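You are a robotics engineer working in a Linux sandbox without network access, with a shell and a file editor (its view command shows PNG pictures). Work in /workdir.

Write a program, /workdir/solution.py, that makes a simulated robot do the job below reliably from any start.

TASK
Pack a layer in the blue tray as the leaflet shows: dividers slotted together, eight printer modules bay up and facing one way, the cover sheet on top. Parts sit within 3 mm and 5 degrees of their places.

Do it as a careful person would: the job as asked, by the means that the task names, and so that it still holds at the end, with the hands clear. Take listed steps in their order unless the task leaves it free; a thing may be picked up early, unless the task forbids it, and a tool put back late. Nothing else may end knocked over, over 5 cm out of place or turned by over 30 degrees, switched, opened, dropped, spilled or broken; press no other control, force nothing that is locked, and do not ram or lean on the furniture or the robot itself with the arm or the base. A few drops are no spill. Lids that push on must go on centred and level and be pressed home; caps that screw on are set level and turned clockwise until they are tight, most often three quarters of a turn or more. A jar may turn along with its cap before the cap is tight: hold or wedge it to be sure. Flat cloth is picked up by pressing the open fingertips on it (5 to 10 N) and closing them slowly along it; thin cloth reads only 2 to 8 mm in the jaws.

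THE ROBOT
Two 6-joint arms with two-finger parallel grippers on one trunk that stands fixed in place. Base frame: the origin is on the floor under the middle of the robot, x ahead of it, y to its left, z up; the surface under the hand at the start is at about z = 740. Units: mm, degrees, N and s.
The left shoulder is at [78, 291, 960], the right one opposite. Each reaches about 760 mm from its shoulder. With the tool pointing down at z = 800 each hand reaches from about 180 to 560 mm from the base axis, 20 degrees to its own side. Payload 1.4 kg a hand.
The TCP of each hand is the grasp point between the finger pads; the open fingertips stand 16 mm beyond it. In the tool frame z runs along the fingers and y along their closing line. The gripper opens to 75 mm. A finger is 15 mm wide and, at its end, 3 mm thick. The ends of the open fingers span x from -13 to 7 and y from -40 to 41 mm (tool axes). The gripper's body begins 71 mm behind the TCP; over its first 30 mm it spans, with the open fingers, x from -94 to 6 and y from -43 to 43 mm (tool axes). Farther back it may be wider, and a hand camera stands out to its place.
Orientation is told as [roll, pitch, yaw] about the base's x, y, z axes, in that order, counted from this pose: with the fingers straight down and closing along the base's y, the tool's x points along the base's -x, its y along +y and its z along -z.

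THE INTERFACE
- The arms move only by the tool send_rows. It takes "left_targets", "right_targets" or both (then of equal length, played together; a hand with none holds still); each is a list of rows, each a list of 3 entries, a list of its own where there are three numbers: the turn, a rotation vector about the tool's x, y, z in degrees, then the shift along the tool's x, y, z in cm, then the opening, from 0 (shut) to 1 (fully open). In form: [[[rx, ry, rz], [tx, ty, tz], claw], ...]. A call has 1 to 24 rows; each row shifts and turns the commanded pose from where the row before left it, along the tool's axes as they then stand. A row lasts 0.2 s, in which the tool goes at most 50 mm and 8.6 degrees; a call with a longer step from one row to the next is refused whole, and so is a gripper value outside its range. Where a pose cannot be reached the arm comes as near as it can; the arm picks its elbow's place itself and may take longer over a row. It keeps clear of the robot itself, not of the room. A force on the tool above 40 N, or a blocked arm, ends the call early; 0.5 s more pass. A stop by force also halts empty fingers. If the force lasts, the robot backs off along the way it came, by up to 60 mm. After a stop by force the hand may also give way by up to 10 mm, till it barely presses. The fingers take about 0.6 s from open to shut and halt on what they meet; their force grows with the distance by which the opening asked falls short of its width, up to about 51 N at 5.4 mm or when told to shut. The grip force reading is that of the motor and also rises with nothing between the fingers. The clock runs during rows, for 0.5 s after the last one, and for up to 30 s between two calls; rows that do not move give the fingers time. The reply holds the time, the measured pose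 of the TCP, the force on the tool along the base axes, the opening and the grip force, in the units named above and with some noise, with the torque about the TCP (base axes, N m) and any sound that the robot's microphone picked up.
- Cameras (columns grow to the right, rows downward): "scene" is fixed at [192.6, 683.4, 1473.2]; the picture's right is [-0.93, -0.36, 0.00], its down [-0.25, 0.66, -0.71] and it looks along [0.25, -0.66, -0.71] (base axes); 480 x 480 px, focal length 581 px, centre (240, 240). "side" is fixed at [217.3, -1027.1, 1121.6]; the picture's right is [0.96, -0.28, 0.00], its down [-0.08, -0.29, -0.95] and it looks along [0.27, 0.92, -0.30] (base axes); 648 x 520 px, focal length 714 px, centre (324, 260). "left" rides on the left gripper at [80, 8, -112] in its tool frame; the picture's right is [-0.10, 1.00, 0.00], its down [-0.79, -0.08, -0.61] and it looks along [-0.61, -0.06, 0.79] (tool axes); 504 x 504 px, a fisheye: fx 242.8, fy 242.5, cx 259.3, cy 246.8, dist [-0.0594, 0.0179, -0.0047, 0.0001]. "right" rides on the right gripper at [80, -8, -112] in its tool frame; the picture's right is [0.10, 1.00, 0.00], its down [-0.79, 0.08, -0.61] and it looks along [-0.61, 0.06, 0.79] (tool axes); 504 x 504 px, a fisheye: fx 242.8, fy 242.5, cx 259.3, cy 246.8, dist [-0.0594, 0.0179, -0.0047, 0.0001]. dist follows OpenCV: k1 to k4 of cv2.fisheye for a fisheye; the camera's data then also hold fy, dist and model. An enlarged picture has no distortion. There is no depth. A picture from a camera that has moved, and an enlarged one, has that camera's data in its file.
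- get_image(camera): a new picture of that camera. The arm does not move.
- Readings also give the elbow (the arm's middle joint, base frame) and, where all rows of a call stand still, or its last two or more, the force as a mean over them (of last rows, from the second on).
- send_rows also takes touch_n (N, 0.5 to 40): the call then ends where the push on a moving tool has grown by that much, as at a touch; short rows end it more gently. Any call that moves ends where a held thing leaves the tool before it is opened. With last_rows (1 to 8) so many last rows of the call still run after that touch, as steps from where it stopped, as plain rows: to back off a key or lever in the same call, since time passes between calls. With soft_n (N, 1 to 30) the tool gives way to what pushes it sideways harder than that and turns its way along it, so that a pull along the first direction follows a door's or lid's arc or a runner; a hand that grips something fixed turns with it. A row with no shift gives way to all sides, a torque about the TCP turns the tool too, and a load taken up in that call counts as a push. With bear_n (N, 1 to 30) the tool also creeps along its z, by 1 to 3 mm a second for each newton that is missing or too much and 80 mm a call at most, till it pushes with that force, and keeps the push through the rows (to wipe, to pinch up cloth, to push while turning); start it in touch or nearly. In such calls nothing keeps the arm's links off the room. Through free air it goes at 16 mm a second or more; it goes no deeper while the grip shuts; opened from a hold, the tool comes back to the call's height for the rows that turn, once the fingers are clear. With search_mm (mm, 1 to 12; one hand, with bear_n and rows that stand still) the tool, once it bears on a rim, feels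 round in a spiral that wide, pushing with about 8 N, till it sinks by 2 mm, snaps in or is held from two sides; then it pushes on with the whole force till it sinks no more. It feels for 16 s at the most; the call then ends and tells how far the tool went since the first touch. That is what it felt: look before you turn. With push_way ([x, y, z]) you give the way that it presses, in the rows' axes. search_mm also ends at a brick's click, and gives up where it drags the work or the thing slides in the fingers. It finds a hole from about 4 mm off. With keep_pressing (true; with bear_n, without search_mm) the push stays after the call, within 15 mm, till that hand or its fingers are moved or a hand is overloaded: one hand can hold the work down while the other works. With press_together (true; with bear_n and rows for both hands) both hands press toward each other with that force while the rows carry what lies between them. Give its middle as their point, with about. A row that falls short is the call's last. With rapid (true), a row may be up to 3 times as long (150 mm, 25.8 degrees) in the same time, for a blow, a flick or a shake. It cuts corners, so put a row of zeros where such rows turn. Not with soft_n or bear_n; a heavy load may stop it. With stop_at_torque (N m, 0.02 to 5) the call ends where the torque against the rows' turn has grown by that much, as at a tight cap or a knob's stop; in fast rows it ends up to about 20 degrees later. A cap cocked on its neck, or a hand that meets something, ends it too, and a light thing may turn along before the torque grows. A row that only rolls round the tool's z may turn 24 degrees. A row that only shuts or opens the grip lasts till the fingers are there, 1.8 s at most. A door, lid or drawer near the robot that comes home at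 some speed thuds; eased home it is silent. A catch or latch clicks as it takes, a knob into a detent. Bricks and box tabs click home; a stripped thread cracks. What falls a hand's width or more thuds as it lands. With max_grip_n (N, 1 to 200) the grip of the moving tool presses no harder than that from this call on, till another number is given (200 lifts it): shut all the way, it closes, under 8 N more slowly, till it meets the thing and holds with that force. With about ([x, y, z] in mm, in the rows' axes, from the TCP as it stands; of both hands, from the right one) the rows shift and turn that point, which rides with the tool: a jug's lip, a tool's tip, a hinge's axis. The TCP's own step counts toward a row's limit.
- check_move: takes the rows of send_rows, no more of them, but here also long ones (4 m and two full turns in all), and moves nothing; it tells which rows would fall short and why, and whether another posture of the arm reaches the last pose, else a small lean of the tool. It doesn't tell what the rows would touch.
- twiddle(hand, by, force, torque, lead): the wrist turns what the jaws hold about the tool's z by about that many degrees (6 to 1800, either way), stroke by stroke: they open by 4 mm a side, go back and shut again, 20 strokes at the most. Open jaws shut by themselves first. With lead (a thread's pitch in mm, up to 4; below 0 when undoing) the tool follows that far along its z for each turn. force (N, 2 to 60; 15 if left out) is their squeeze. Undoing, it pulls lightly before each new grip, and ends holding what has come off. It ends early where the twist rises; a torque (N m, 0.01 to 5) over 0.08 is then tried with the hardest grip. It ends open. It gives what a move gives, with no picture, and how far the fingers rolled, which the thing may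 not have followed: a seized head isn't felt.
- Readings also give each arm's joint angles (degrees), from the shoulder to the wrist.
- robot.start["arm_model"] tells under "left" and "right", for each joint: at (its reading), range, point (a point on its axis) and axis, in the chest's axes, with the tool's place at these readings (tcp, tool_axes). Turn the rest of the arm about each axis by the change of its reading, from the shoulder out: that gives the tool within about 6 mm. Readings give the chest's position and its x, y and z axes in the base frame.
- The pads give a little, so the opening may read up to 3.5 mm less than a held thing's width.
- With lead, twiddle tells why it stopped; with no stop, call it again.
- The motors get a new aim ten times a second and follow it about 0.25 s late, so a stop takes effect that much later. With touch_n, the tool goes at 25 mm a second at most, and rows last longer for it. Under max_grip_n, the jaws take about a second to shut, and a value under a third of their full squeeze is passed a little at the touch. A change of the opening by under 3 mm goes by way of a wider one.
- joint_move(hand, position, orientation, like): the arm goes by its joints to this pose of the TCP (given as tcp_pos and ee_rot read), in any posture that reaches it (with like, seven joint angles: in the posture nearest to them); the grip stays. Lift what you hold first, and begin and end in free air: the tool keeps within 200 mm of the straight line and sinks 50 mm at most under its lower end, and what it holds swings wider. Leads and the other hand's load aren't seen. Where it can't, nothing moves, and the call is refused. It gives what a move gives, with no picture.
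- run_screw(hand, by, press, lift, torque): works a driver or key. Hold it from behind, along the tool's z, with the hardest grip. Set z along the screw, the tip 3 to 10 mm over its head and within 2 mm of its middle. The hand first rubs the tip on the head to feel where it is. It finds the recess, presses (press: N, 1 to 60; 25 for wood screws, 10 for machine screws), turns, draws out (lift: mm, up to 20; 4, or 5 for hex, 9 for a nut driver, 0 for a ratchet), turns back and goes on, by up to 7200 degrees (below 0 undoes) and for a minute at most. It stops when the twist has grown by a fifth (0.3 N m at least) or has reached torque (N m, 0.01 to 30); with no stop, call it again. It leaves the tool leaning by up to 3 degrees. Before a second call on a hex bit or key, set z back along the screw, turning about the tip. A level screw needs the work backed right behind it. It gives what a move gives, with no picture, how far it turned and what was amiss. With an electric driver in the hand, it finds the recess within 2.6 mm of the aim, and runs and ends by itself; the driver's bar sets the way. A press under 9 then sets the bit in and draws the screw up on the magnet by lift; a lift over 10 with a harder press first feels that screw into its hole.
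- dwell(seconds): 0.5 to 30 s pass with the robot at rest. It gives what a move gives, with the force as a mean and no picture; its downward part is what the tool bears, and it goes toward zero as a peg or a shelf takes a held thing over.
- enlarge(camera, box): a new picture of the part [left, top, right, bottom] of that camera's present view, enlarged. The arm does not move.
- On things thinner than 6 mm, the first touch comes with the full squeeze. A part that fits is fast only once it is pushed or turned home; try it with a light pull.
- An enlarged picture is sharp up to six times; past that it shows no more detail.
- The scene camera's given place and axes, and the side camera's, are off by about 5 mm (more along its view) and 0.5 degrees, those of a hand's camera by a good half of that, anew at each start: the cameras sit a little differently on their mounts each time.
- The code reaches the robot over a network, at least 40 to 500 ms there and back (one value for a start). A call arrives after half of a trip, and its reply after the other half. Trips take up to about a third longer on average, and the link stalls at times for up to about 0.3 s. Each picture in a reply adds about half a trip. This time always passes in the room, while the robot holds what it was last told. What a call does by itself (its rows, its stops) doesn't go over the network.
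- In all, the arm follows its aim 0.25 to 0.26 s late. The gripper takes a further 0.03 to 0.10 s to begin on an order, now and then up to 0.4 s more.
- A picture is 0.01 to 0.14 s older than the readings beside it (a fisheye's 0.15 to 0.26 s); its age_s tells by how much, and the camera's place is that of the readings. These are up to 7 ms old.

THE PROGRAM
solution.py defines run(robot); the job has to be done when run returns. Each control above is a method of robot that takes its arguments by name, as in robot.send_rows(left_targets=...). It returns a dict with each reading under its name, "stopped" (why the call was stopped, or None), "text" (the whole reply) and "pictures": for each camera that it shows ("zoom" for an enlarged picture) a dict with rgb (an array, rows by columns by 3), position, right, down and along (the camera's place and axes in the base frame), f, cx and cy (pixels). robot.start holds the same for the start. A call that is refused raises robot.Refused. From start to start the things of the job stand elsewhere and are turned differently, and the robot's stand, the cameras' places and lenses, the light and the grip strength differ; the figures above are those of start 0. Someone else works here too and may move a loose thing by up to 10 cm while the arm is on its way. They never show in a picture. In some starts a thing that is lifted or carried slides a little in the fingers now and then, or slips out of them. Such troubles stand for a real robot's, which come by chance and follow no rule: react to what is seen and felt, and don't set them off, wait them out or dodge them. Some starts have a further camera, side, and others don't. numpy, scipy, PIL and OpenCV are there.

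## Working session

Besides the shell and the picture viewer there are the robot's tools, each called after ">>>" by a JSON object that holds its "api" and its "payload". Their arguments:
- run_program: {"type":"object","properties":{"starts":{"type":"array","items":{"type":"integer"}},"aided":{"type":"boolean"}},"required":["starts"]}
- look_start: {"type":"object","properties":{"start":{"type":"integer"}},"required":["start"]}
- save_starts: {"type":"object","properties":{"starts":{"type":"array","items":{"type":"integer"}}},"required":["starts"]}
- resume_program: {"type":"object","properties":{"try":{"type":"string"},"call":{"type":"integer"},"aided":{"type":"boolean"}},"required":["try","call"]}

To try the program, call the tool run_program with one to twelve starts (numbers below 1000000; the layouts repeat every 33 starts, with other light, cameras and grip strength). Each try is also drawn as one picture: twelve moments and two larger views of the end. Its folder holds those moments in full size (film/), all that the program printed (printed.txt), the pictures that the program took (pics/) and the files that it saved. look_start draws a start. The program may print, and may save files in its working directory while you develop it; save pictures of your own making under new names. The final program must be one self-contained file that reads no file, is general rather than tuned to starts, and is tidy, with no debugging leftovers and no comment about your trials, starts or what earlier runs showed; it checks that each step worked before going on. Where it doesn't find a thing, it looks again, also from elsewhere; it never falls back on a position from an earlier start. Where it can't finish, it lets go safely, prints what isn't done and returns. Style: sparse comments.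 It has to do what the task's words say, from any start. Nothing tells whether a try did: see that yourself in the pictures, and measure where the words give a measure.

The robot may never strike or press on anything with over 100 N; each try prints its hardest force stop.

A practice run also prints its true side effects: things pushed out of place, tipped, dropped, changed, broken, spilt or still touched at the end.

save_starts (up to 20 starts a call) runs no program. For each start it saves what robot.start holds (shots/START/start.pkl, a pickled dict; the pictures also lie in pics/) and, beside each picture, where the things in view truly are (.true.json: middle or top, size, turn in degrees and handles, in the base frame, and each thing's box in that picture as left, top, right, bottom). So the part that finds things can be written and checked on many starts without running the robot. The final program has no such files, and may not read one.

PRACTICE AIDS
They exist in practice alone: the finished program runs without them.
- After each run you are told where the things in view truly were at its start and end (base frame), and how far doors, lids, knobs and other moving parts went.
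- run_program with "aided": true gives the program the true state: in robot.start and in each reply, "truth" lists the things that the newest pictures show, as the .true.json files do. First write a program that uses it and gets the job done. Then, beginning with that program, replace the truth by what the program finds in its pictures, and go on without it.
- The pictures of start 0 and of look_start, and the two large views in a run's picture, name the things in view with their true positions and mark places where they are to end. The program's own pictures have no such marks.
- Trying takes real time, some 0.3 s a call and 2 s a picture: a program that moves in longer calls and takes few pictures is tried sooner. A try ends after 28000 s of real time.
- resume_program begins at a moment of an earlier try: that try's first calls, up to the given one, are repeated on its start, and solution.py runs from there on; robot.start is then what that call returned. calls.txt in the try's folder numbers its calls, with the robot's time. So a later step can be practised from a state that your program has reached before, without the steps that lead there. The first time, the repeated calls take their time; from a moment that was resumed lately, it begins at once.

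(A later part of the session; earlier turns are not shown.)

>>> {"api": "run_program", "payload": {"starts": [423,456,432,434,435,448,466,460,439,444,446,464]}}

```text
start 423: the program ran to its end; ended at 1028 s after 564 calls; force stops 0; side effects: none; picture: runs/040_start423/film.png
truly, at the start (base frame, mm): blue layer tray middle [529.0, -292.0, 751.0], turned -97.0 degrees; long divider middle [362.0, -327.0, 756.0], turned -90.0 degrees; short divider middle [332.0, -327.0, 756.0], turned -90.0 degrees; short divider middle [302.0, -327.0, 756.0], turned -90.0 degrees; short divider middle [272.0, -327.0, 756.0], turned -90.0 degrees; finished printer module middle [302.0, 15.0, 759.0], turned 157.0 degrees; finished printer module middle [316.0, -85.0, 760.0], turned 53.0 degrees; finished printer module middle [375.0, 134.0, 758.0], turned -112.0 degrees; finished printer module middle [417.0, -38.0, 759.0], turned -85.0 degrees; finished printer module middle [496.0, 71.0, 759.0], turned -89.0 degrees; finished printer module middle [504.0, -31.0, 759.0], turned -86.0 degrees; finished printer module middle [758.0, 32.0, 756.0], turned -51.0 degrees; finished printer module middle [582.0, 12.0, 759.0], turned 101.0 degrees; cover sheet middle [436.0, -625.0, 776.0], turned -10.0 degrees; power lead middle [354.0, 400.0, 743.0]; divider rack middle [317.0, -327.0, 746.0], turned -90.0 degrees
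truly, at the end (base frame, mm): blue layer tray middle [529.0, -292.0, 751.0], turned -97.0 degrees; long divider middle [529.0, -292.0, 755.0], turned -97.0 degrees; short divider middle [529.0, -292.0, 755.0], turned -7.0 degrees; short divider middle [518.0, -373.0, 755.0], turned -7.0 degrees; short divider middle [539.0, -210.0, 755.0], turned -7.0 degrees; finished printer module middle [477.0, -410.0, 760.0], turned -98.0 degrees; finished printer module middle [580.0, -175.0, 760.0], turned -98.0 degrees; finished printer module middle [489.0, -327.0, 760.0], turned -97.0 degrees; finished printer module middle [548.0, -417.0, 760.0], turned -97.0 degrees; finished printer module middle [569.0, -257.0, 760.0], turned -97.0 degrees; finished printer module middle [559.0, -337.0, 760.0], turned -98.0 degrees; finished printer module middle [511.0, -166.0, 760.0], turned -98.0 degrees; finished printer module middle [499.0, -246.0, 760.0], turned -98.0 degrees; cover sheet middle [529.0, -291.0, 777.0], turned 83.0 degrees; power lead middle [354.0, 400.0, 743.0]; divider rack middle [318.0, -327.0, 746.0], turned -91.0 degrees

start 456: the program ran to its end; ended at 946 s after 715 calls; force stops 0; side effects: none; picture: runs/040_start456/film.png
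truly, at the start (base frame, mm): blue layer tray middle [529.0, -292.0, 751.0], turned -97.0 degrees; long divider middle [362.0, -327.0, 756.0], turned -90.0 degrees; short divider middle [332.0, -327.0, 756.0], turned -90.0 degrees; short divider middle [302.0, -327.0, 756.0], turned -90.0 degrees; short divider middle [272.0, -327.0, 756.0], turned -90.0 degrees; finished printer module middle [302.0, 15.0, 759.0], turned 157.0 degrees; finished printer module middle [316.0, -85.0, 760.0], turned 53.0 degrees; finished printer module middle [375.0, 134.0, 758.0], turned -112.0 degrees; finished printer module middle [417.0, -38.0, 759.0], turned -85.0 degrees; finished printer module middle [496.0, 71.0, 759.0], turned -89.0 degrees; finished printer module middle [504.0, -31.0, 759.0], turned -86.0 degrees; finished printer module middle [758.0, 32.0, 756.0], turned -51.0 degrees; finished printer module middle [582.0, 12.0, 759.0], turned 101.0 degrees; cover sheet middle [436.0, -625.0, 776.0], turned -10.0 degrees; power lead middle [354.0, 400.0, 743.0]; divider rack middle [317.0, -327.0, 746.0], turned -90.0 degrees
truly, at the end (base frame, mm): blue layer tray middle [528.0, -292.0, 751.0], turned -97.0 degrees; long divider middle [528.0, -292.0, 755.0], turned -98.0 degrees; short divider middle [528.0, -291.0, 755.0], turned -7.0 degrees; short divider middle [518.0, -373.0, 755.0], turned -8.0 degrees; short divider middle [539.0, -210.0, 755.0], turned -7.0 degrees; finished printer module middle [478.0, -410.0, 760.0], turned -97.0 degrees; finished printer module middle [580.0, -175.0, 760.0], turned -98.0 degrees; finished printer module middle [488.0, -328.0, 760.0], turned -98.0 degrees; finished printer module middle [548.0, -418.0, 760.0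], turned -98.0 degrees; finished printer module middle [569.0, -256.0, 760.0], turned -98.0 degrees; finished printer module middle [557.0, -337.0, 760.0], turned -97.0 degrees; finished printer module middle [511.0, -166.0, 760.0], turned -97.0 degrees; finished printer module middle [498.0, -245.0, 760.0], turned -97.0 degrees; cover sheet middle [528.0, -291.0, 777.0], turned 83.0 degrees; power lead middle [354.0, 400.0, 743.0]; divider rack middle [317.0, -327.0, 746.0], turned -90.0 degrees

start 432: the program ran to its end; ended at 1174 s after 789 calls; force stops 0; side effects: none; picture: runs/040_start432/film.png
truly, at the start (base frame, mm): blue layer tray middle [597.0, -109.0, 751.0], turned 97.0 degrees; long divider middle [471.0, -91.0, 756.0], turned -91.0 degrees; short divider middle [441.0, -91.0, 756.0], turned -91.0 degrees; short divider middle [411.0, -90.0, 756.0], turned -91.0 degrees; short divider middle [381.0, -90.0, 756.0], turned -91.0 degrees; finished printer module middle [341.0, 348.0, 758.0], turned 70.0 degrees; finished printer module middle [353.0, 180.0, 760.0], turned 147.0 degrees; finished printer module middle [720.0, 357.0, 756.0], turned -18.0 degrees; finished printer module middle [377.0, 65.0, 756.0], turned -125.0 degrees; finished printer module middle [581.0, 344.0, 760.0], turned 40.0 degrees; finished printer module middle [588.0, 132.0, 758.0], turned 44.0 degrees; finished printer module middle [463.0, 394.0, 756.0], turned -71.0 degrees; finished printer module middle [746.0, 178.0, 756.0], turned -120.0 degrees; cover sheet middle [498.0, -409.0, 776.0], turned -6.0 degrees; sheet rest middle [498.0, -409.0, 757.0], turned -6.0 degrees; red keypad box middle [405.0, -670.0, 749.0], turned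 -94.0 degrees
truly, at the end (base frame, mm): blue layer tray middle [565.0, -121.0, 751.0], turned 96.0 degrees; long divider middle [565.0, -121.0, 755.0], turned -84.0 degrees; short divider middle [565.0, -121.0, 755.0], turned -174.0 degrees; short divider middle [574.0, -202.0, 755.0], turned -174.0 degrees; short divider middle [556.0, -39.0, 755.0], turned -174.0 degrees; finished printer module middle [533.0, -165.0, 760.0], turned -82.0 degrees; finished printer module middle [586.0, 5.0, 760.0], turned -84.0 degrees; finished printer module middle [525.0, -83.0, 760.0], turned -84.0 degrees; finished printer module middle [595.0, -78.0, 760.0], turned -83.0 degrees; finished printer module middle [604.0, -158.0, 760.0], turned -84.0 degrees; finished printer module middle [544.0, -248.0, 760.0], turned -83.0 degrees; finished printer module middle [613.0, -239.0, 760.0], turned -82.0 degrees; finished printer module middle [515.0, -2.0, 760.0], turned -85.0 degrees; cover sheet middle [564.0, -121.0, 777.0], turned 96.0 degrees; network lead middle [405.0, 490.0, 743.0]; sheet rest middle [498.0, -409.0, 757.0], turned -6.0 degrees

start 434: the program ran to its end; ended at 1043 s after 682 calls; force stops 0; side effects: none; picture: runs/040_start434/film.png
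truly, at the start (base frame, mm): blue layer tray middle [531.0, -193.0, 751.0], turned 92.0 degrees; long divider middle [402.0, -166.0, 756.0], turned -82.0 degrees; short divider middle [372.0, -170.0, 756.0], turned -82.0 degrees; short divider middle [343.0, -175.0, 756.0], turned -82.0 degrees; short divider middle [313.0, -179.0, 756.0], turned -82.0 degrees; finished printer module middle [351.0, 267.0, 759.0], turned -89.0 degrees; finished printer module middle [538.0, 52.0, 756.0], turned 105.0 degrees; finished printer module middle [429.0, 316.0, 760.0], turned 78.0 degrees; finished printer module middle [362.0, 165.0, 759.0], turned 24.0 degrees; finished printer module middle [527.0, 281.0, 759.0], turned -89.0 degrees; finished printer module middle [535.0, 180.0, 759.0], turned -86.0 degrees; finished printer module middle [632.0, 341.0, 758.0], turned -19.0 degrees; finished printer module middle [649.0, 188.0, 758.0], turned 14.0 degrees; cover sheet middle [447.0, -441.0, 776.0], turned -6.0 degrees; divider rack middle [358.0, -172.0, 746.0], turned -82.0 degrees; network lead middle [355.0, 440.0, 743.0]
truly, at the end (base frame, mm): blue layer tray middle [530.0, -193.0, 751.0], turned 91.0 degrees; long divider middle [530.0, -194.0, 755.0], turned -89.0 degrees; short divider middle [531.0, -194.0, 755.0], turned -179.0 degrees; short divider middle [533.0, -276.0, 755.0], turned -179.0 degrees; short divider middle [528.0, -112.0, 755.0], turned -179.0 degrees; finished printer module middle [563.0, -151.0, 760.0], turned -89.0 degrees; finished printer module middle [497.0, -236.0, 760.0], turned -89.0 degrees; finished printer module middle [567.0, -233.0, 760.0], turned -89.0 degrees; finished printer module middle [568.0, -315.0,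 760.0], turned -88.0 degrees; finished printer module middle [499.0, -317.0, 760.0], turned -88.0 degrees; finished printer module middle [563.0, -71.0, 760.0], turned -89.0 degrees; finished printer module middle [491.0, -73.0, 760.0], turned -88.0 degrees; finished printer module middle [494.0, -154.0, 760.0], turned -88.0 degrees; cover sheet middle [531.0, -193.0, 777.0], turned 92.0 degrees; network lead middle [355.0, 440.0, 743.0]; power lead middle [354.0, 550.0, 743.0]

start 435: the program ran to its end; ended at 908 s after 629 calls; force stops 0; side effects: none; picture: runs/040_start435/film.png
truly, at the start (base frame, mm): blue layer tray middle [580.0, -295.0, 751.0], turned -88.0 degrees; long divider middle [467.0, -294.0, 756.0], turned -94.0 degrees; short divider middle [437.0, -292.0, 756.0], turned -94.0 degrees; short divider middle [407.0, -290.0, 756.0], turned -94.0 degrees; short divider middle [377.0, -287.0, 756.0], turned -94.0 degrees; finished printer module middle [498.0, -18.0, 759.0], turned -164.0 degrees; finished printer module middle [344.0, -36.0, 759.0], turned -120.0 degrees; finished printer module middle [362.0, 209.0, 756.0], turned 12.0 degrees; finished printer module middle [453.0, 79.0, 759.0], turned 87.0 degrees; finished printer module middle [358.0, -147.0, 756.0], turned -156.0 degrees; finished printer module middle [527.0, 185.0, 756.0], turned 130.0 degrees; finished printer module middle [744.0, 95.0, 756.0], turned 11.0 degrees; finished printer module middle [648.0, -67.0, 758.0], turned 74.0 degrees; cover sheet middle [486.0, -608.0, 776.0], turned -4.0 degrees; power lead middle [404.0, 400.0, 743.0]; network lead middle [405.0, 290.0, 743.0]
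truly, at the end (base frame, mm): blue layer tray middle [569.0, -295.0, 751.0], turned -88.0 degrees; long divider middle [569.0, -295.0, 755.0], turned 92.0 degrees; short divider middle [569.0, -295.0, 755.0], turned -178.0 degrees; short divider middle [573.0, -377.0, 755.0], turned -178.0 degrees; short divider middle [566.0, -213.0, 755.0], turned -178.0 degrees; finished printer module middle [536.0, -338.0, 760.0], turned -88.0 degrees; finished printer module middle [540.0, -419.0, 760.0], turned -88.0 degrees; finished printer module middle [605.0, -335.0, 760.0], turned -87.0 degrees; finished printer module middle [599.0, -171.0, 760.0], turned -88.0 degrees; finished printer module middle [609.0, -418.0, 760.0], turned -87.0 degrees; finished printer module middle [603.0, -254.0, 760.0], turned -88.0 degrees; finished printer module middle [530.0, -173.0, 760.0], turned -88.0 degrees; finished printer module middle [532.0, -256.0, 760.0], turned -87.0 degrees; cover sheet middle [568.0, -296.0, 777.0], turned 92.0 degrees; power lead middle [404.0, 400.0, 743.0]; network lead middle [405.0, 290.0, 743.0]

start 448: the program ran to its end; ended at 1026 s after 564 calls; force stops 0; side effects: none; picture: runs/040_start448/film.png
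truly, at the start (base frame, mm): blue layer tray middle [504.0, -300.0, 751.0], turned -85.0 degrees; long divider middle [390.0, -280.0, 756.0], turned -90.0 degrees; short divider middle [360.0, -280.0, 756.0], turned -90.0 degrees; short divider middle [330.0, -280.0, 756.0], turned -90.0 degrees; short divider middle [300.0, -280.0, 756.0], turned -90.0 degrees; finished printer module middle [308.0, 85.0, 759.0], turned 100.0 degrees; finished printer module middle [304.0, -155.0, 756.0], turned 101.0 degrees; finished printer module middle [568.0, 141.0, 760.0], turned -33.0 degrees; finished printer module middle [365.0, -34.0, 759.0], turned 114.0 degrees; finished printer module middle [511.0, -1.0, 759.0], turned -9.0 degrees; finished printer module middle [346.0, 199.0, 756.0], turned -171.0 degrees; finished printer module middle [759.0, 57.0, 756.0], turned 127.0 degrees; finished printer module middle [621.0, -23.0, 760.0], turned -158.0 degrees; cover sheet middle [448.0, -608.0, 776.0], turned 8.0 degrees; power lead middle [354.0, 400.0, 743.0]; divider rack middle [345.0, -280.0, 746.0], turned -90.0 degrees
truly, at the end (base frame, mm): blue layer tray middle [504.0, -300.0, 751.0], turned -85.0 degrees; long divider middle [504.0, -300.0, 755.0], turned 95.0 degrees; short divider middle [504.0, -300.0, 755.0], turned 4.0 degrees; short divider middle [510.0, -381.0, 755.0], turned -176.0 degrees; short divider middle [497.0, -218.0, 755.0], turned -176.0 degrees; finished printer module middle [526.0, -175.0, 760.0], turned -86.0 degrees; finished printer module middle [534.0, -257.0, 760.0], turned -85.0 degrees; finished printer module middle [472.0, -342.0, 760.0], turned -85.0 degrees; finished printer module middle [542.0, -339.0, 760.0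], turned -86.0 degrees; finished printer module middle [549.0, -419.0, 760.0], turned -86.0 degrees; finished printer module middle [479.0, -425.0, 760.0], turned -85.0 degrees; finished printer module middle [459.0, -180.0, 760.0], turned -85.0 degrees; finished printer module middle [465.0, -261.0, 760.0], turned -86.0 degrees; cover sheet middle [504.0, -300.0, 777.0], turned 94.0 degrees; power lead middle [354.0, 400.0, 743.0]; power plug middle [454.0, 426.0, 746.0], turned -90.0 degrees

start 466: the program ran to its end; ended at 793 s after 570 calls; force stops 0; side effects: none; picture: runs/040_start466/film.png
truly, at the start (base frame, mm): blue layer tray middle [470.0, -78.0, 751.0], turned -85.0 degrees; long divider middle [339.0, -72.0, 756.0], turned -86.0 degrees; short divider middle [309.0, -74.0, 756.0], turned -86.0 degrees; short divider middle [279.0, -76.0, 756.0], turned -86.0 degrees; short divider middle [249.0, -78.0, 756.0], turned -86.0 degrees; finished printer module middle [273.0, 81.0, 756.0], turned -177.0 degrees; finished printer module middle [226.0, 344.0, 758.0], turned 89.0 degrees; finished printer module middle [492.0, 387.0, 756.0], turned -110.0 degrees; finished printer module middle [367.0, 184.0, 759.0], turned -89.0 degrees; finished printer module middle [455.0, 286.0, 759.0], turned -94.0 degrees; finished printer module middle [455.0, 184.0, 759.0], turned -91.0 degrees; finished printer module middle [317.0, 397.0, 756.0], turned 89.0 degrees; finished printer module middle [625.0, 201.0, 758.0], turned -33.0 degrees; cover sheet middle [398.0, -379.0, 776.0], turned -10.0 degrees; divider rack middle [294.0, -75.0, 746.0], turned -86.0 degrees; feed card middle [410.0, 235.0, 741.0], turned -90.0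 degrees
truly, at the end (base frame, mm): blue layer tray middle [470.0, -78.0, 751.0], turned -85.0 degrees; long divider middle [470.0, -79.0, 755.0], turned -85.0 degrees; short divider middle [470.0, -78.0, 755.0], turned -175.0 degrees; short divider middle [478.0, -160.0, 755.0], turned -175.0 degrees; short divider middle [463.0, 3.0, 755.0], turned -175.0 degrees; finished printer module middle [515.0, -197.0, 760.0], turned -85.0 degrees; finished printer module middle [423.0, 42.0, 760.0], turned -85.0 degrees; finished printer module middle [507.0, -115.0, 760.0], turned -85.0 degrees; finished printer module middle [501.0, -34.0, 760.0], turned -85.0 degrees; finished printer module middle [438.0, -122.0, 760.0], turned -85.0 degrees; finished printer module middle [493.0, 48.0, 760.0], turned -85.0 degrees; finished printer module middle [445.0, -204.0, 760.0], turned -84.0 degrees; finished printer module middle [431.0, -41.0, 760.0], turned -85.0 degrees; cover sheet middle [468.0, -78.0, 777.0], turned -85.0 degrees; network lead middle [305.0, 490.0, 743.0]; network plug middle [407.0, 464.0, 747.0], turned -90.0 degrees

start 460: the program ran to its end; ended at 927 s after 570 calls; force stops 0; side effects: none; picture: runs/040_start460/film.png
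truly, at the start (base frame, mm): blue layer tray middle [421.0, -251.0, 751.0], turned -85.0 degrees; long divider middle [297.0, -270.0, 756.0], turned -92.0 degrees; short divider middle [267.0, -269.0, 756.0], turned -92.0 degrees; short divider middle [237.0, -268.0, 756.0], turned -92.0 degrees; short divider middle [207.0, -267.0, 756.0], turned -92.0 degrees; finished printer module middle [190.0, 126.0, 758.0], turned -20.0 degrees; finished printer module middle [216.0, 233.0, 756.0], turned 166.0 degrees; finished printer module middle [384.0, 190.0, 760.0], turned 31.0 degrees; finished printer module middle [302.0, -10.0, 760.0], turned 92.0 degrees; finished printer module middle [214.0, -92.0, 756.0], turned -178.0 degrees; finished printer module middle [360.0, 82.0, 759.0], turned -160.0 degrees; finished printer module middle [549.0, 140.0, 760.0], turned -63.0 degrees; finished printer module middle [500.0, -2.0, 759.0], turned -165.0 degrees; cover sheet middle [355.0, -550.0, 776.0], turned 4.0 degrees; feed card middle [360.0, 85.0, 741.0], turned -90.0 degrees; divider rack middle [252.0, -268.0, 746.0], turned -92.0 degrees
truly, at the end (base frame, mm): blue layer tray middle [421.0, -251.0, 751.0], turned -85.0 degrees; long divider middle [421.0, -251.0, 755.0], turned -85.0 degrees; short divider middle [421.0, -251.0, 755.0], turned -175.0 degrees; short divider middle [428.0, -333.0, 755.0], turned -175.0 degrees; short divider middle [414.0, -170.0, 755.0], turned 5.0 degrees; finished printer module middle [375.0, -131.0, 760.0], turned -86.0 degrees; finished printer module middle [382.0, -213.0, 760.0], turned -85.0 degrees; finished printer module middle [389.0, -295.0, 760.0], turned -85.0 degrees; finished printer module middle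 [459.0, -290.0, 760.0], turned -86.0 degrees; finished printer module middle [394.0, -378.0, 760.0], turned -85.0 degrees; finished printer module middle [465.0, -370.0, 760.0], turned -86.0 degrees; finished printer module middle [445.0, -126.0, 760.0], turned -86.0 degrees; finished printer module middle [452.0, -208.0, 760.0], turned -86.0 degrees; cover sheet middle [420.0, -251.0, 777.0], turned 95.0 degrees; power plug middle [354.0, 424.0, 746.0], turned -90.0 degrees; power plug middle [354.0, 476.0, 746.0], turned -90.0 degrees
Setback: a module was not where it had been.

start 439: the program ran to its end; ended at 1157 s after 686 calls; force stops 0; side effects: none; picture: runs/040_start439/film.png
truly, at the start (base frame, mm): blue layer tray middle [606.0, -109.0, 751.0], turned -101.0 degrees; long divider middle [433.0, -44.0, 756.0], turned -89.0 degrees; short divider middle [403.0, -44.0, 756.0], turned -89.0 degrees; short divider middle [373.0, -44.0, 756.0], turned -89.0 degrees; short divider middle [343.0, -45.0, 756.0], turned -89.0 degrees; finished printer module middle [352.0, 268.0, 759.0], turned -174.0 degrees; finished printer module middle [346.0, 114.0, 758.0], turned 126.0 degrees; finished printer module middle [467.0, 286.0, 759.0], turned -87.0 degrees; finished printer module middle [467.0, 184.0, 759.0], turned -89.0 degrees; finished printer module middle [555.0, 226.0, 759.0], turned -79.0 degrees; finished printer module middle [768.0, 283.0, 756.0], turned -1.0 degrees; finished printer module middle [643.0, 286.0, 759.0], turned -90.0 degrees; finished printer module middle [667.0, 170.0, 759.0], turned -180.0 degrees; cover sheet middle [546.0, -420.0, 776.0], turned 4.0 degrees; divider rack middle [388.0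, -44.0, 746.0], turned -89.0 degrees; feed card middle [510.0, 235.0, 741.0], turned -90.0 degrees
truly, at the end (base frame, mm): blue layer tray middle [605.0, -110.0, 751.0], turned -101.0 degrees; long divider middle [606.0, -109.0, 755.0], turned -101.0 degrees; short divider middle [605.0, -110.0, 755.0], turned 169.0 degrees; short divider middle [590.0, -190.0, 755.0], turned 169.0 degrees; short divider middle [621.0, -29.0, 755.0], turned 169.0 degrees; finished printer module middle [616.0, -237.0, 760.0], turned -101.0 degrees; finished printer module middle [633.0, -157.0, 760.0], turned -101.0 degrees; finished printer module middle [547.0, -223.0, 760.0], turned -101.0 degrees; finished printer module middle [646.0, -76.0, 760.0], turned -101.0 degrees; finished printer module middle [563.0, -145.0, 760.0], turned -100.0 degrees; finished printer module middle [592.0, 18.0, 760.0], turned -100.0 degrees; finished printer module middle [663.0, 4.0, 760.0], turned -101.0 degrees; finished printer module middle [580.0, -63.0, 760.0], turned -101.0 degrees; cover sheet middle [605.0, -109.0, 777.0], turned 79.0 degrees; network lead middle [405.0, 490.0, 743.0]; power lead middle [404.0, 600.0, 743.0]
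Setback: a module has to be taken anew.
Setback: the cover does not sit in the fingers as it should.

start 444: the program ran to its end; ended at 1074 s after 781 calls; force stops 0; side effects: none; picture: runs/040_start444/film.png
truly, at the start (base frame, mm): blue layer tray middle [581.0, -266.0, 751.0], turned -91.0 degrees; long divider middle [422.0, -257.0, 756.0], turned -91.0 degrees; short divider middle [392.0, -257.0, 756.0], turned -91.0 degrees; short divider middle [362.0, -256.0, 756.0], turned -91.0 degrees; short divider middle [332.0, -256.0, 756.0], turned -91.0 degrees; finished printer module middle [366.0, 72.0, 759.0], turned -116.0 degrees; finished printer module middle [356.0, -99.0, 756.0], turned 32.0 degrees; finished printer module middle [459.0, 138.0, 759.0], turned -86.0 degrees; finished printer module middle [462.0, 36.0, 759.0], turned -88.0 degrees; finished printer module middle [586.0, 147.0, 759.0], turned 76.0 degrees; finished printer module middle [559.0, 8.0, 759.0], turned -54.0 degrees; finished printer module middle [753.0, 37.0, 756.0], turned 55.0 degrees; finished printer module middle [746.0, 207.0, 756.0], turned 96.0 degrees; cover sheet middle [483.0, -549.0, 776.0], turned -4.0 degrees; divider rack middle [377.0, -256.0, 746.0], turned -91.0 degrees; power lead middle [404.0, 450.0, 743.0]
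truly, at the end (base frame, mm): blue layer tray middle [570.0, -265.0, 751.0], turned -91.0 degrees; long divider middle [570.0, -265.0, 755.0], turned -91.0 degrees; short divider middle [570.0, -265.0, 755.0], turned 179.0 degrees; short divider middle [568.0, -346.0, 755.0], turned 179.0 degrees; short divider middle [571.0, -183.0, 755.0], turned 179.0 degrees; finished printer module middle [533.0, -387.0, 760.0], turned -91.0 degrees; finished printer module middle [602.0, -388.0, 760.0], turned -91.0 degrees; finished printer module middle [609.0, -143.0, 760.0], turned -91.0 degrees; finished printer module middle [605.0, -224.0, 760.0], turned -90.0 degrees; finished printer module middle [533.0, -305.0, 760.0], turned -91.0 degrees; finished printer module middle [604.0, -307.0, 760.0], turned -90.0 degrees; finished printer module middle [536.0, -142.0, 760.0], turned -91.0 degrees; finished printer module middle [535.0, -223.0, 760.0], turned -91.0 degrees; cover sheet middle [568.0, -265.0, 777.0], turned 89.0 degrees; power lead middle [404.0, 450.0, 743.0]; network lead middle [405.0, 340.0, 743.0]

start 446: the program ran to its end; ended at 1247 s after 686 calls; force stops 0; side effects: none; picture: runs/040_start446/film.png
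truly, at the start (base frame, mm): blue layer tray middle [608.0, -263.0, 751.0], turned 97.0 degrees; long divider middle [458.0, -277.0, 756.0], turned -99.0 degrees; short divider middle [428.0, -273.0, 756.0], turned -99.0 degrees; short divider middle [398.0, -268.0, 756.0], turned -99.0 degrees; short divider middle [369.0, -263.0, 756.0], turned -99.0 degrees; finished printer module middle [355.0, 159.0, 759.0], turned 177.0 degrees; finished printer module middle [379.0, 34.0, 759.0], turned -93.0 degrees; finished printer module middle [625.0, 260.0, 756.0], turned -145.0 degrees; finished printer module middle [467.0, 34.0, 759.0], turned -89.0 degrees; finished printer module middle [360.0, -129.0, 756.0], turned 43.0 degrees; finished printer module middle [496.0, 187.0, 758.0], turned 123.0 degrees; finished printer module middle [611.0, 102.0, 759.0], turned -52.0 degrees; finished printer module middle [744.0, 99.0, 756.0], turned 168.0 degrees; cover sheet middle [608.0, -561.0, 776.0], turned 1.0 degrees; power lead middle [404.0, 450.0, 743.0]; network lead middle [405.0, 340.0, 743.0]
truly, at the end (base frame, mm): blue layer tray middle [576.0, -266.0, 751.0], turned 97.0 degrees; long divider middle [576.0, -266.0, 755.0], turned 97.0 degrees; short divider middle [576.0, -267.0, 755.0], turned -173.0 degrees; short divider middle [586.0, -347.0, 755.0], turned -173.0 degrees; short divider middle [567.0, -185.0, 755.0], turned -174.0 degrees; finished printer module middle [606.0, -223.0, 760.0], turned -83.0 degrees; finished printer module middle [555.0, -393.0, 760.0], turned -83.0 degrees; finished printer module middle [548.0, -311.0, 760.0], turned -84.0 degrees; finished printer module middle [616.0, -303.0, 760.0], turned -83.0 degrees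; finished printer module middle [597.0, -141.0, 760.0], turned -84.0 degrees; finished printer module middle [625.0, -383.0, 760.0], turned -83.0 degrees; finished printer module middle [536.0, -231.0, 760.0], turned -84.0 degrees; finished printer module middle [528.0, -148.0, 760.0], turned -83.0 degrees; cover sheet middle [577.0, -266.0, 777.0], turned 97.0 degrees; network lead middle [405.0, 340.0, 743.0]; divider rack middle [412.0, -270.0, 746.0], turned -100.0 degrees
Setback: a module needs another grip.

start 464: the program ran to its end; ended at 926 s after 616 calls; force stops 0; side effects: none; picture: runs/040_start464/film.png
truly, at the start (base frame, mm): blue layer tray middle [406.0, -286.0, 751.0], turned -93.0 degrees; long divider middle [285.0, -263.0, 756.0], turned -84.0 degrees; short divider middle [255.0, -266.0, 756.0], turned -84.0 degrees; short divider middle [225.0, -269.0, 756.0], turned -84.0 degrees; short divider middle [196.0, -273.0, 756.0], turned -84.0 degrees; finished printer module middle [186.0, 76.0, 759.0], turned -80.0 degrees; finished printer module middle [195.0, -114.0, 756.0], turned -82.0 degrees; finished printer module middle [367.0, 187.0, 756.0], turned 5.0 degrees; finished printer module middle [325.0, -36.0, 759.0], turned 37.0 degrees; finished printer module middle [405.0, 86.0, 759.0], turned -94.0 degrees; finished printer module middle [544.0, 77.0, 758.0], turned 161.0 degrees; finished printer module middle [560.0, 213.0, 756.0], turned 113.0 degrees; finished printer module middle [479.0, -48.0, 759.0], turned 82.0 degrees; cover sheet middle [354.0, -567.0, 776.0], turned 4.0 degrees; feed card middle [360.0, 35.0, 741.0], turned -90.0 degrees; divider rack middle [240.0, -268.0, 746.0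], turned -84.0 degrees
truly, at the end (base frame, mm): blue layer tray middle [404.0, -286.0, 751.0], turned -94.0 degrees; long divider middle [404.0, -285.0, 755.0], turned 86.0 degrees; short divider middle [404.0, -286.0, 755.0], turned 176.0 degrees; short divider middle [398.0, -367.0, 755.0], turned 176.0 degrees; short divider middle [410.0, -204.0, 755.0], turned 176.0 degrees; finished printer module middle [378.0, -162.0, 760.0], turned -94.0 degrees; finished printer module middle [372.0, -244.0, 760.0], turned -94.0 degrees; finished printer module middle [436.0, -329.0, 760.0], turned -94.0 degrees; finished printer module middle [431.0, -411.0, 760.0], turned -94.0 degrees; finished printer module middle [442.0, -248.0, 760.0], turned -94.0 degrees; finished printer module middle [366.0, -324.0, 760.0], turned -94.0 degrees; finished printer module middle [360.0, -406.0, 760.0], turned -94.0 degrees; finished printer module middle [447.0, -167.0, 760.0], turned -94.0 degrees; cover sheet middle [404.0, -285.0, 777.0], turned 86.0 degrees; power plug middle [354.0, 426.0, 746.0], turned -90.0 degrees; usb plug middle [354.0, 484.0, 744.0], turned -90.0 degrees
Setback: a module has to be taken anew.
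```

```bash
cd /workdir && cat > dev/end040.txt <<'EOF'
423: 529 -292 -97,529 -292 -97,529 -292 -7,518 -373 -7,539 -210 -7,477 -410 -98,580 -175 -98,489 -327 -97,548 -417 -97,569 -257 -97,559 -337 -98,511 -166 -98,499 -246 -98,529 -291 83
456: 528 -292 -97,528 -292 -98,528 -291 -7,518 -373 -8,539 -210 -7,478 -410 -97,580 -175 -98,488 -328 -98,548 -418 -98,569 -256 -98,557 -337 -97,511 -166 -97,498 -245 -97,528 -291 83
432: 565 -121 96,565 -121 -84,565 -121 -174,574 -202 -174,556 -39 -174,533 -165 -82,586 5 -84,525 -83 -84,595 -78 -83,604 -158 -84,544 -248 -83,613 -239 -82,515 -2 -85,564 -121 96
434: 530 -193 91,530 -194 -89,531 -194 -179,533 -276 -179,528 -112 -179,563 -151 -89,497 -236 -89,567 -233 -89,568 -315 -88,499 -317 -88,563 -71 -89,491 -73 -88,494 -154 -88,531 -193 92
435: 569 -295 -88,569 -295 92,569 -295 -178,573 -377 -178,566 -213 -178,536 -338 -88,540 -419 -88,605 -335 -87,599 -171 -88,609 -418 -87,603 -254 -88,530 -173 -88,532 -256 -87,568 -296 92
448: 504 -300 -85,504 -300 95,504 -300 4,510 -381 -176,497 -218 -176,526 -175 -86,534 -257 -85,472 -342 -85,542 -339 -86,549 -419 -86,479 -425 -85,459 -180 -85,465 -261 -86,504 -300 94
466: 470 -78 -85,470 -79 -85,470 -78 -175,478 -160 -175,463 3 -175,515 -197 -85,423 42 -85,507 -115 -85,501 -34 -85,438 -122 -85,493 48 -85,445 -204 -84,431 -41 -85,468 -78 -85
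460: 421 -251 -85,421 -251 -85,421 -251 -175,428 -333 -175,414 -170 5,375 -131 -86,382 -213 -85,389 -295 -85,459 -290 -86,394 -378 -85,465 -370 -86,445 -126 -86,452 -208 -86,420 -251 95
439: 605 -110 -101,606 -109 -101,605 -110 169,590 -190 169,621 -29 169,616 -237 -101,633 -157 -101,547 -223 -101,646 -76 -101,563 -145 -100,592 18 -100,663 4 -101,580 -63 -101,605 -109 79
444: 570 -265 -91,570 -265 -91,570 -265 179,568 -346 179,571 -183 179,533 -387 -91,602 -388 -91,609 -143 -91,605 -224 -90,533 -305 -91,604 -307 -90,536 -142 -91,535 -223 -91,568 -265 89
446: 576 -266 97,576 -266 97,576 -267 -173,586 -347 -173,567 -185 -174,606 -223 -83,555 -393 -83,548 -311 -84,616 -303 -83,597 -141 -84,625 -383 -83,536 -231 -84,528 -148 -83,577 -266 97
464: 404 -286 -94,404 -285 86,404 -286 176,398 -367 176,410 -204 176,378 -162 -94,372 -244 -94,436 -329 -94,431 -411 -94,442 -248 -94,366 -324 -94,360 -406 -94,447 -167 -94,404 -285 86
EOF
cat dev/meas.py; python dev/meas.py dev/end040.txt; OMP_NUM_THREADS=1 timeout 500 python dev/x35.py 040
```

```text
import numpy as np,sys
def rz(a):a=np.radians(a);return np.array([[np.cos(a),-np.sin(a)],[np.sin(a),np.cos(a)]])
for line in open(sys.argv[1]):
    if not line.strip(): continue
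    s,rest=line.split(':');V=np.array([[float(x) for x in p.split()] for p in rest.split(',')])
    tray,D,P,C=V[0],V[1:5],V[5:13],V[13]
    y0=tray[2]%180-180;S=D[1:][np.argsort(D[1:,1])];d=S[0,:2]-S[2,:2];y0+=np.clip(np.degrees(np.arctan2(d[1],d[0]))-y0,-.5,.5)*.7
    f=lambda X:(X[...,:2]-tray[:2])@rz(y0)
    cells=np.array([(x,y) for y in(35,-35) for x in(123,41,-41,-123)]);seats=np.array([(0,0),(82,0),(-82,0)])
    e=np.linalg.norm(f(P)[:,None]-cells,axis=2)
    print(s,'div %.1f'%np.linalg.norm(f(D)[:,None]-seats,axis=2).min(1).max(),'mod',np.sort(e.min(1)).round(1),'cells',len(set(e.argmin(1))),'yaw %.1f'%np.abs((P[:,2]-y0+180)%360-180).max(),'cover %.1f %.1f deg'%(np.linalg.norm(f(C)),abs((C[2]-y0+90)%180-90)))
    E=np.zeros((8,2));E[e.argmin(1)]=f(P)-cells[e.argmin(1)];globals().setdefault('ALL',[]).append(E)
A=np.array(ALL);np.set_printoptions(precision=2,suppress=True,linewidth=160)
for c,m,s in zip(cells,A.mean(0),A.std(0)):print(c,'mean',m,'sd',s)
print(A.reshape(-1,2).mean(0),A.reshape(-1,2).std(0),'per start mean sd',A.mean(1).std(0))
423 div 0.8 mod [0.5 1.  1.  1.3 1.3 1.3 1.4 1.8] cells 8 yaw 0.8 cover 1.0 0.2 deg
456 div 1.0 mod [0.3 0.4 0.6 0.9 1.1 1.9 2.  2.3] cells 8 yaw 0.8 cover 1.0 0.2 deg
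432 div 0.5 mod [0.2 0.5 0.5 1.1 1.3 1.6 1.7 2. ] cells 8 yaw 1.8 cover 1.0 0.2 deg
434 div 1.5 mod [0.2 1.  1.1 1.1 1.2 1.6 2.  2.4] cells 8 yaw 0.7 cover 1.0 0.6 deg
435 div 0.7 mod [0.3 0.7 0.7 0.8 1.1 1.1 1.5 1.5] cells 8 yaw 0.7 cover 1.4 0.3 deg
448 div 1.0 mod [0.3 0.5 0.7 1.  1.3 1.7 1.8 2.9] cells 8 yaw 0.7 cover 0.0 0.7 deg
466 div 1.0 mod [0.2 0.8 0.8 0.8 1.  1.2 1.3 1.7] cells 8 yaw 0.8 cover 2.0 0.2 deg
460 div 0.7 mod [0.6 0.6 0.7 0.7 0.9 1.2 1.5 3.1] cells 8 yaw 0.9 cover 1.0 0.1 deg
439 div 1.4 mod [0.3 0.4 1.2 1.2 1.4 1.4 1.6 2. ] cells 8 yaw 0.9 cover 1.0 0.1 deg
444 div 1.1 mod [0.4 0.4 0.8 1.  1.  1.3 1.4 1.8] cells 8 yaw 1.0 cover 2.0 0.0 deg
446 div 1.0 mod [0.6 1.  1.1 1.3 1.5 1.6 1.8 1.9] cells 8 yaw 0.8 cover 1.0 0.2 deg
464 div 1.0 mod [0.2 0.4 0.4 0.4 1.  1.2 1.4 1.4] cells 8 yaw 0.1 cover 1.0 0.1 deg
[123  35] mean [-0.43 -0.16] sd [0.67 0.63]
[41 35] mean [ 0.14 -0.06] sd [0.53 0.75]
[-41  35] mean [ 0.57 -0.3 ] sd [0.76 0.75]
[-123   35] mean [0.53 0.1 ] sd [0.6  1.22]
[123 -35] mean [ 0.17 -0.38] sd [0.62 1.1 ]
[ 41 -35] mean [-0.09 -0.14] sd [0.87 0.91]
[-41 -35] mean [-0.05 -0.32] sd [1.05 0.61]
[-123  -35] mean [ 0.13 -0.16] sd [0.81 1.31]
[ 0.12 -0.18] [0.82 0.95] per start mean sd [0.36 0.48]
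423 0.9 0.7 1.2 0.9 1.3 0.6 0.3 2.0 | yaw 0.5
456 0.8 1.2 0.8 1.1 1.5 0.3 0.7 1.9 | yaw 0.5
432 0.3 0.4 1.5 0.7 1.2 1.0 0.4 1.0 | yaw 1.8
434 0.5 0.4 0.9 1.6 0.7 0.9 0.9 2.4 | yaw 0.9
435 1.3 0.4 1.2 0.7 1.4 0.5 1.0 1.4 | yaw 0.8
448 0.8 1.0 0.9 2.2 0.8 0.8 1.4 0.6 | yaw 0.7
466 1.4 1.0 1.0 0.6 0.8 0.8 0.4 0.6 | yaw 0.7
460  -  0.7 0.5 0.5 1.4 0.2 0.5 0.7 | yaw 0.7
439 0.8 1.5 2.0 1.1 1.2 2.0 0.9 1.8 | yaw 0.7
444 0.5 1.2 0.9 1.0 1.3 1.0 0.6 1.7 | yaw 0.9
446 1.2 1.1 0.9 1.3 0.1 1.7 1.1 1.2 | yaw 0.9
464 0.6 0.7 1.2 1.7 0.3 0.5 1.5 1.5 | yaw 0.4
```

```bash
cd /workdir && for d in runs/040_start*; do cmp -s $d/solution.py solution.py && echo "$d same"; done; wc -l solution.py; for d in runs/040_start*; do echo "== $d"; [ -f $d/printed.txt ] && cat $d/printed.txt | tail -8; done; ls runs/040_start464
```

```text
runs/040_start423 same
runs/040_start432 same
runs/040_start434 same
runs/040_start435 same
runs/040_start439 same
runs/040_start444 same
runs/040_start446 same
runs/040_start448 same
runs/040_start456 same
runs/040_start460 same
runs/040_start464 same
runs/040_start466 same
2107 solution.py
== runs/040_start423
== runs/040_start432
== runs/040_start434
== runs/040_start435
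== runs/040_start439
Setback: a module has to be taken anew.
Setback: the cover does not sit in the fingers as it should.
== runs/040_start444
== runs/040_start446
Setback: a module needs another grip.
== runs/040_start448
== runs/040_start456
== runs/040_start460
Setback: a module was not where it had been.
== runs/040_start464
Setback: a module has to be taken anew.
== runs/040_start466
calls.txt
film
film.png
pics
printed.txt
solution.py
```

```bash
cd /workdir && cat dev/x35.py; python - <<'EOF'
import numpy as np
def rz(a):a=np.radians(a);return np.array([[np.cos(a),-np.sin(a)],[np.sin(a),np.cos(a)]])
cells=np.array([(x,y) for y in(35,-35) for x in(123,41,-41,-123)])
for line in open('dev/end040.txt'):
    s,rest=line.split(':')
    if s not in('460','448'):continue
    V=np.array([[float(x) for x in p.split()] for p in rest.split(',')])
    for y0 in (-85.5,-85.25,-85,-84.75,-84.5):
        L=(V[5:13,:2]-V[0,:2])@rz(y0)
        e=np.linalg.norm(L[:,None]-cells,axis=2);k=e.argmin(1);o=np.argsort(k)
        print(s,y0,[tuple((L[i]-cells[k[i]]).round(1).tolist()) for i in o])
EOF
ls runs/040_start460/film runs/040_start460/pics | tail -40; ls shots | tr '\n' ' '
```

```text
"""x35.py RUN [starts]: measures the packed modules in the last pictures before the cover"""
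from dbg import *
from shapes import *
import os
run=sys.argv[1];cells=[frame([x,y-.4,20]) for y in(35,-35) for x in(123,41,-41,-123)]
SEATS = [frame([0, 0, 15])] + [frame([x, 0, 15], rz(90)) for x in (0, 82, -82)]
def pic(p):
    j=json.load(open(p[:-4]+'.json'));j['rgb']=cv2.imread(p)[...,::-1];return j
for line in open(f'/workdir/dev/end{run}.txt'):
    s,rest=line.split(':')
    if sys.argv[2:] and s not in sys.argv[2:]:continue
    V=np.array([[float(x) for x in p.split()] for p in rest.split(',')])
    P=sorted(glob.glob(f'/workdir/runs/{run}_start{s}/pics/*.png'),key=lambda p:int(os.path.basename(p).split('_')[0]))
    pairs=[(a,b) for a,b in zip(P,P[1:]) if 'zoom' in b and 'zoom' not in a];out={};ims=[]
    for a,b in pairs[::-1][:26]:
        ja,jb=pic(a),pic(b);cam=Body(None,frame(ja['position'],Rotation.from_matrix(np.array([ja['right'],ja['down'],ja['along']]).T).as_matrix()))
        va=View(ja,cam);vb=View(jb,cam,va.mat)
        tray=Body(TRAY,frame([*V[0,:2],740],rz(V[0,2]%180-180)))
        if cam.pose[2,3]>1050 or np.linalg.norm(cam.pose[:2,3]-V[0,:2])>260:continue
        mods=[Body(MODULE,c,tray) for c in cells];D=[Body(SHORT if i else LONG,S,tray) for i,S in enumerate(SEATS)];B=[tray]+mods+D
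        fit([va],B,[tray]+D,{tray:np.array([20,20,15,5,5,5.])},(20,14,9,5,3,1.8,1.2))
        if tray.score<.5:continue
        i=int(np.argmin([np.linalg.norm(vb.pixels(m.world[:3,3])-vb.size/2) for m in mods]))
        if i in out:continue
        for m in mods:m.shaded=True
        fit([va,vb],B,[tray,mods[i]]+D,{tray:np.array([3,3,3,1,1,1.]),mods[i]:np.array([3,3,.3,.5,.5,4])},(5,3,1.8,1.2))
        if mods[i].score>.7: out[i]=untwist(inv(cells[i])@mods[i].pose);ims.append(draw(vb,B,1,only=[tray,mods[i]]+D))
        if len(out)==8:break
    print(s,' '.join('%.1f'%np.linalg.norm(out[i][:2]) if i in out else ' - ' for i in range(8)),'| yaw %.1f'%max([0]+[abs(o[5]) for o in out.values()]),flush=True)
    if sys.argv[2:]:mont('m.png',ims,4,330)
448 -85.5 [(-0.8, 0.5), (0.9, -0.2), (0.5, -1.7), (0.1, -3.3), (-0.3, 0.3), (-1.6, -0.2), (-0.9, -0.8), (-0.2, -0.4)]
448 -85.25 [(-0.7, -0.0), (1.0, -0.4), (0.6, -1.5), (0.3, -2.7), (-0.5, -0.3), (-1.8, -0.4), (-1.1, -0.6), (-0.3, 0.1)]
448 -85 [(-0.5, -0.5), (1.2, -0.5), (0.8, -1.4), (0.4, -2.2), (-0.7, -0.8), (-1.9, -0.5), (-1.3, -0.5), (-0.5, 0.6)]
448 -84.75 [(-0.4, -1.1), (1.3, -0.7), (0.9, -1.2), (0.5, -1.7), (-0.8, -1.3), (-2.1, -0.7), (-1.4, -0.3), (-0.6, 1.2)]
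448 -84.5 [(-0.2, -1.6), (1.5, -0.9), (1.1, -1.0), (0.7, -1.1), (-1.0, -1.9), (-2.3, -0.9), (-1.6, -0.1), (-0.8, 1.7)]
460 -85.5 [(-0.9, -0.5), (0.9, -0.2), (0.6, -0.7), (0.3, -1.3), (1.5, -1.9), (0.4, -0.4), (0.1, -0.9), (-0.2, -1.4)]
460 -85.25 [(-0.8, -1.0), (1.0, -0.4), (0.7, -0.5), (0.4, -0.7), (1.3, -2.4), (0.2, -0.5), (-0.1, -0.7), (-0.4, -0.9)]
460 -85 [(-0.6, -1.5), (1.2, -0.5), (0.9, -0.4), (0.6, -0.2), (1.2, -3.0), (0.0, -0.7), (-0.3, -0.5), (-0.6, -0.4)]
460 -84.75 [(-0.5, -2.1), (1.3, -0.7), (1.0, -0.2), (0.7, 0.3), (1.0, -3.5), (-0.1, -0.9), (-0.4, -0.4), (-0.7, 0.2)]
460 -84.5 [(-0.3, -2.6), (1.5, -0.9), (1.2, -0.0), (0.9, 0.9), (0.8, -4.0), (-0.3, -1.1), (-0.6, -0.2), (-0.9, 0.7)]
583_zoom.json
583_zoom.png
584_right.json
584_right.png
585_zoom.json
585_zoom.png
586_right.json
586_right.png
587_zoom.json
587_zoom.png
588_right.json
588_right.png
589_zoom.json
589_zoom.png
593_right.json
593_right.png
595_right.json
595_right.png
599_right.json
599_right.png
603_left.json
603_left.png
604_zoom.json
604_zoom.png
606_right.json
606_right.png
607_zoom.json
607_zoom.png
609_right.json
609_right.png
610_zoom.json
610_zoom.png
615_right.json
615_right.png
616_zoom.json
616_zoom.png
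622_right.json
622_right.png
623_zoom.json
623_zoom.png
0 1 10 11 12 13 14 15 16 17 18 19 2 20 21 22 23 24 25 26 27 28 29 3 30 31 32 4 5 6 7 8 9 
```

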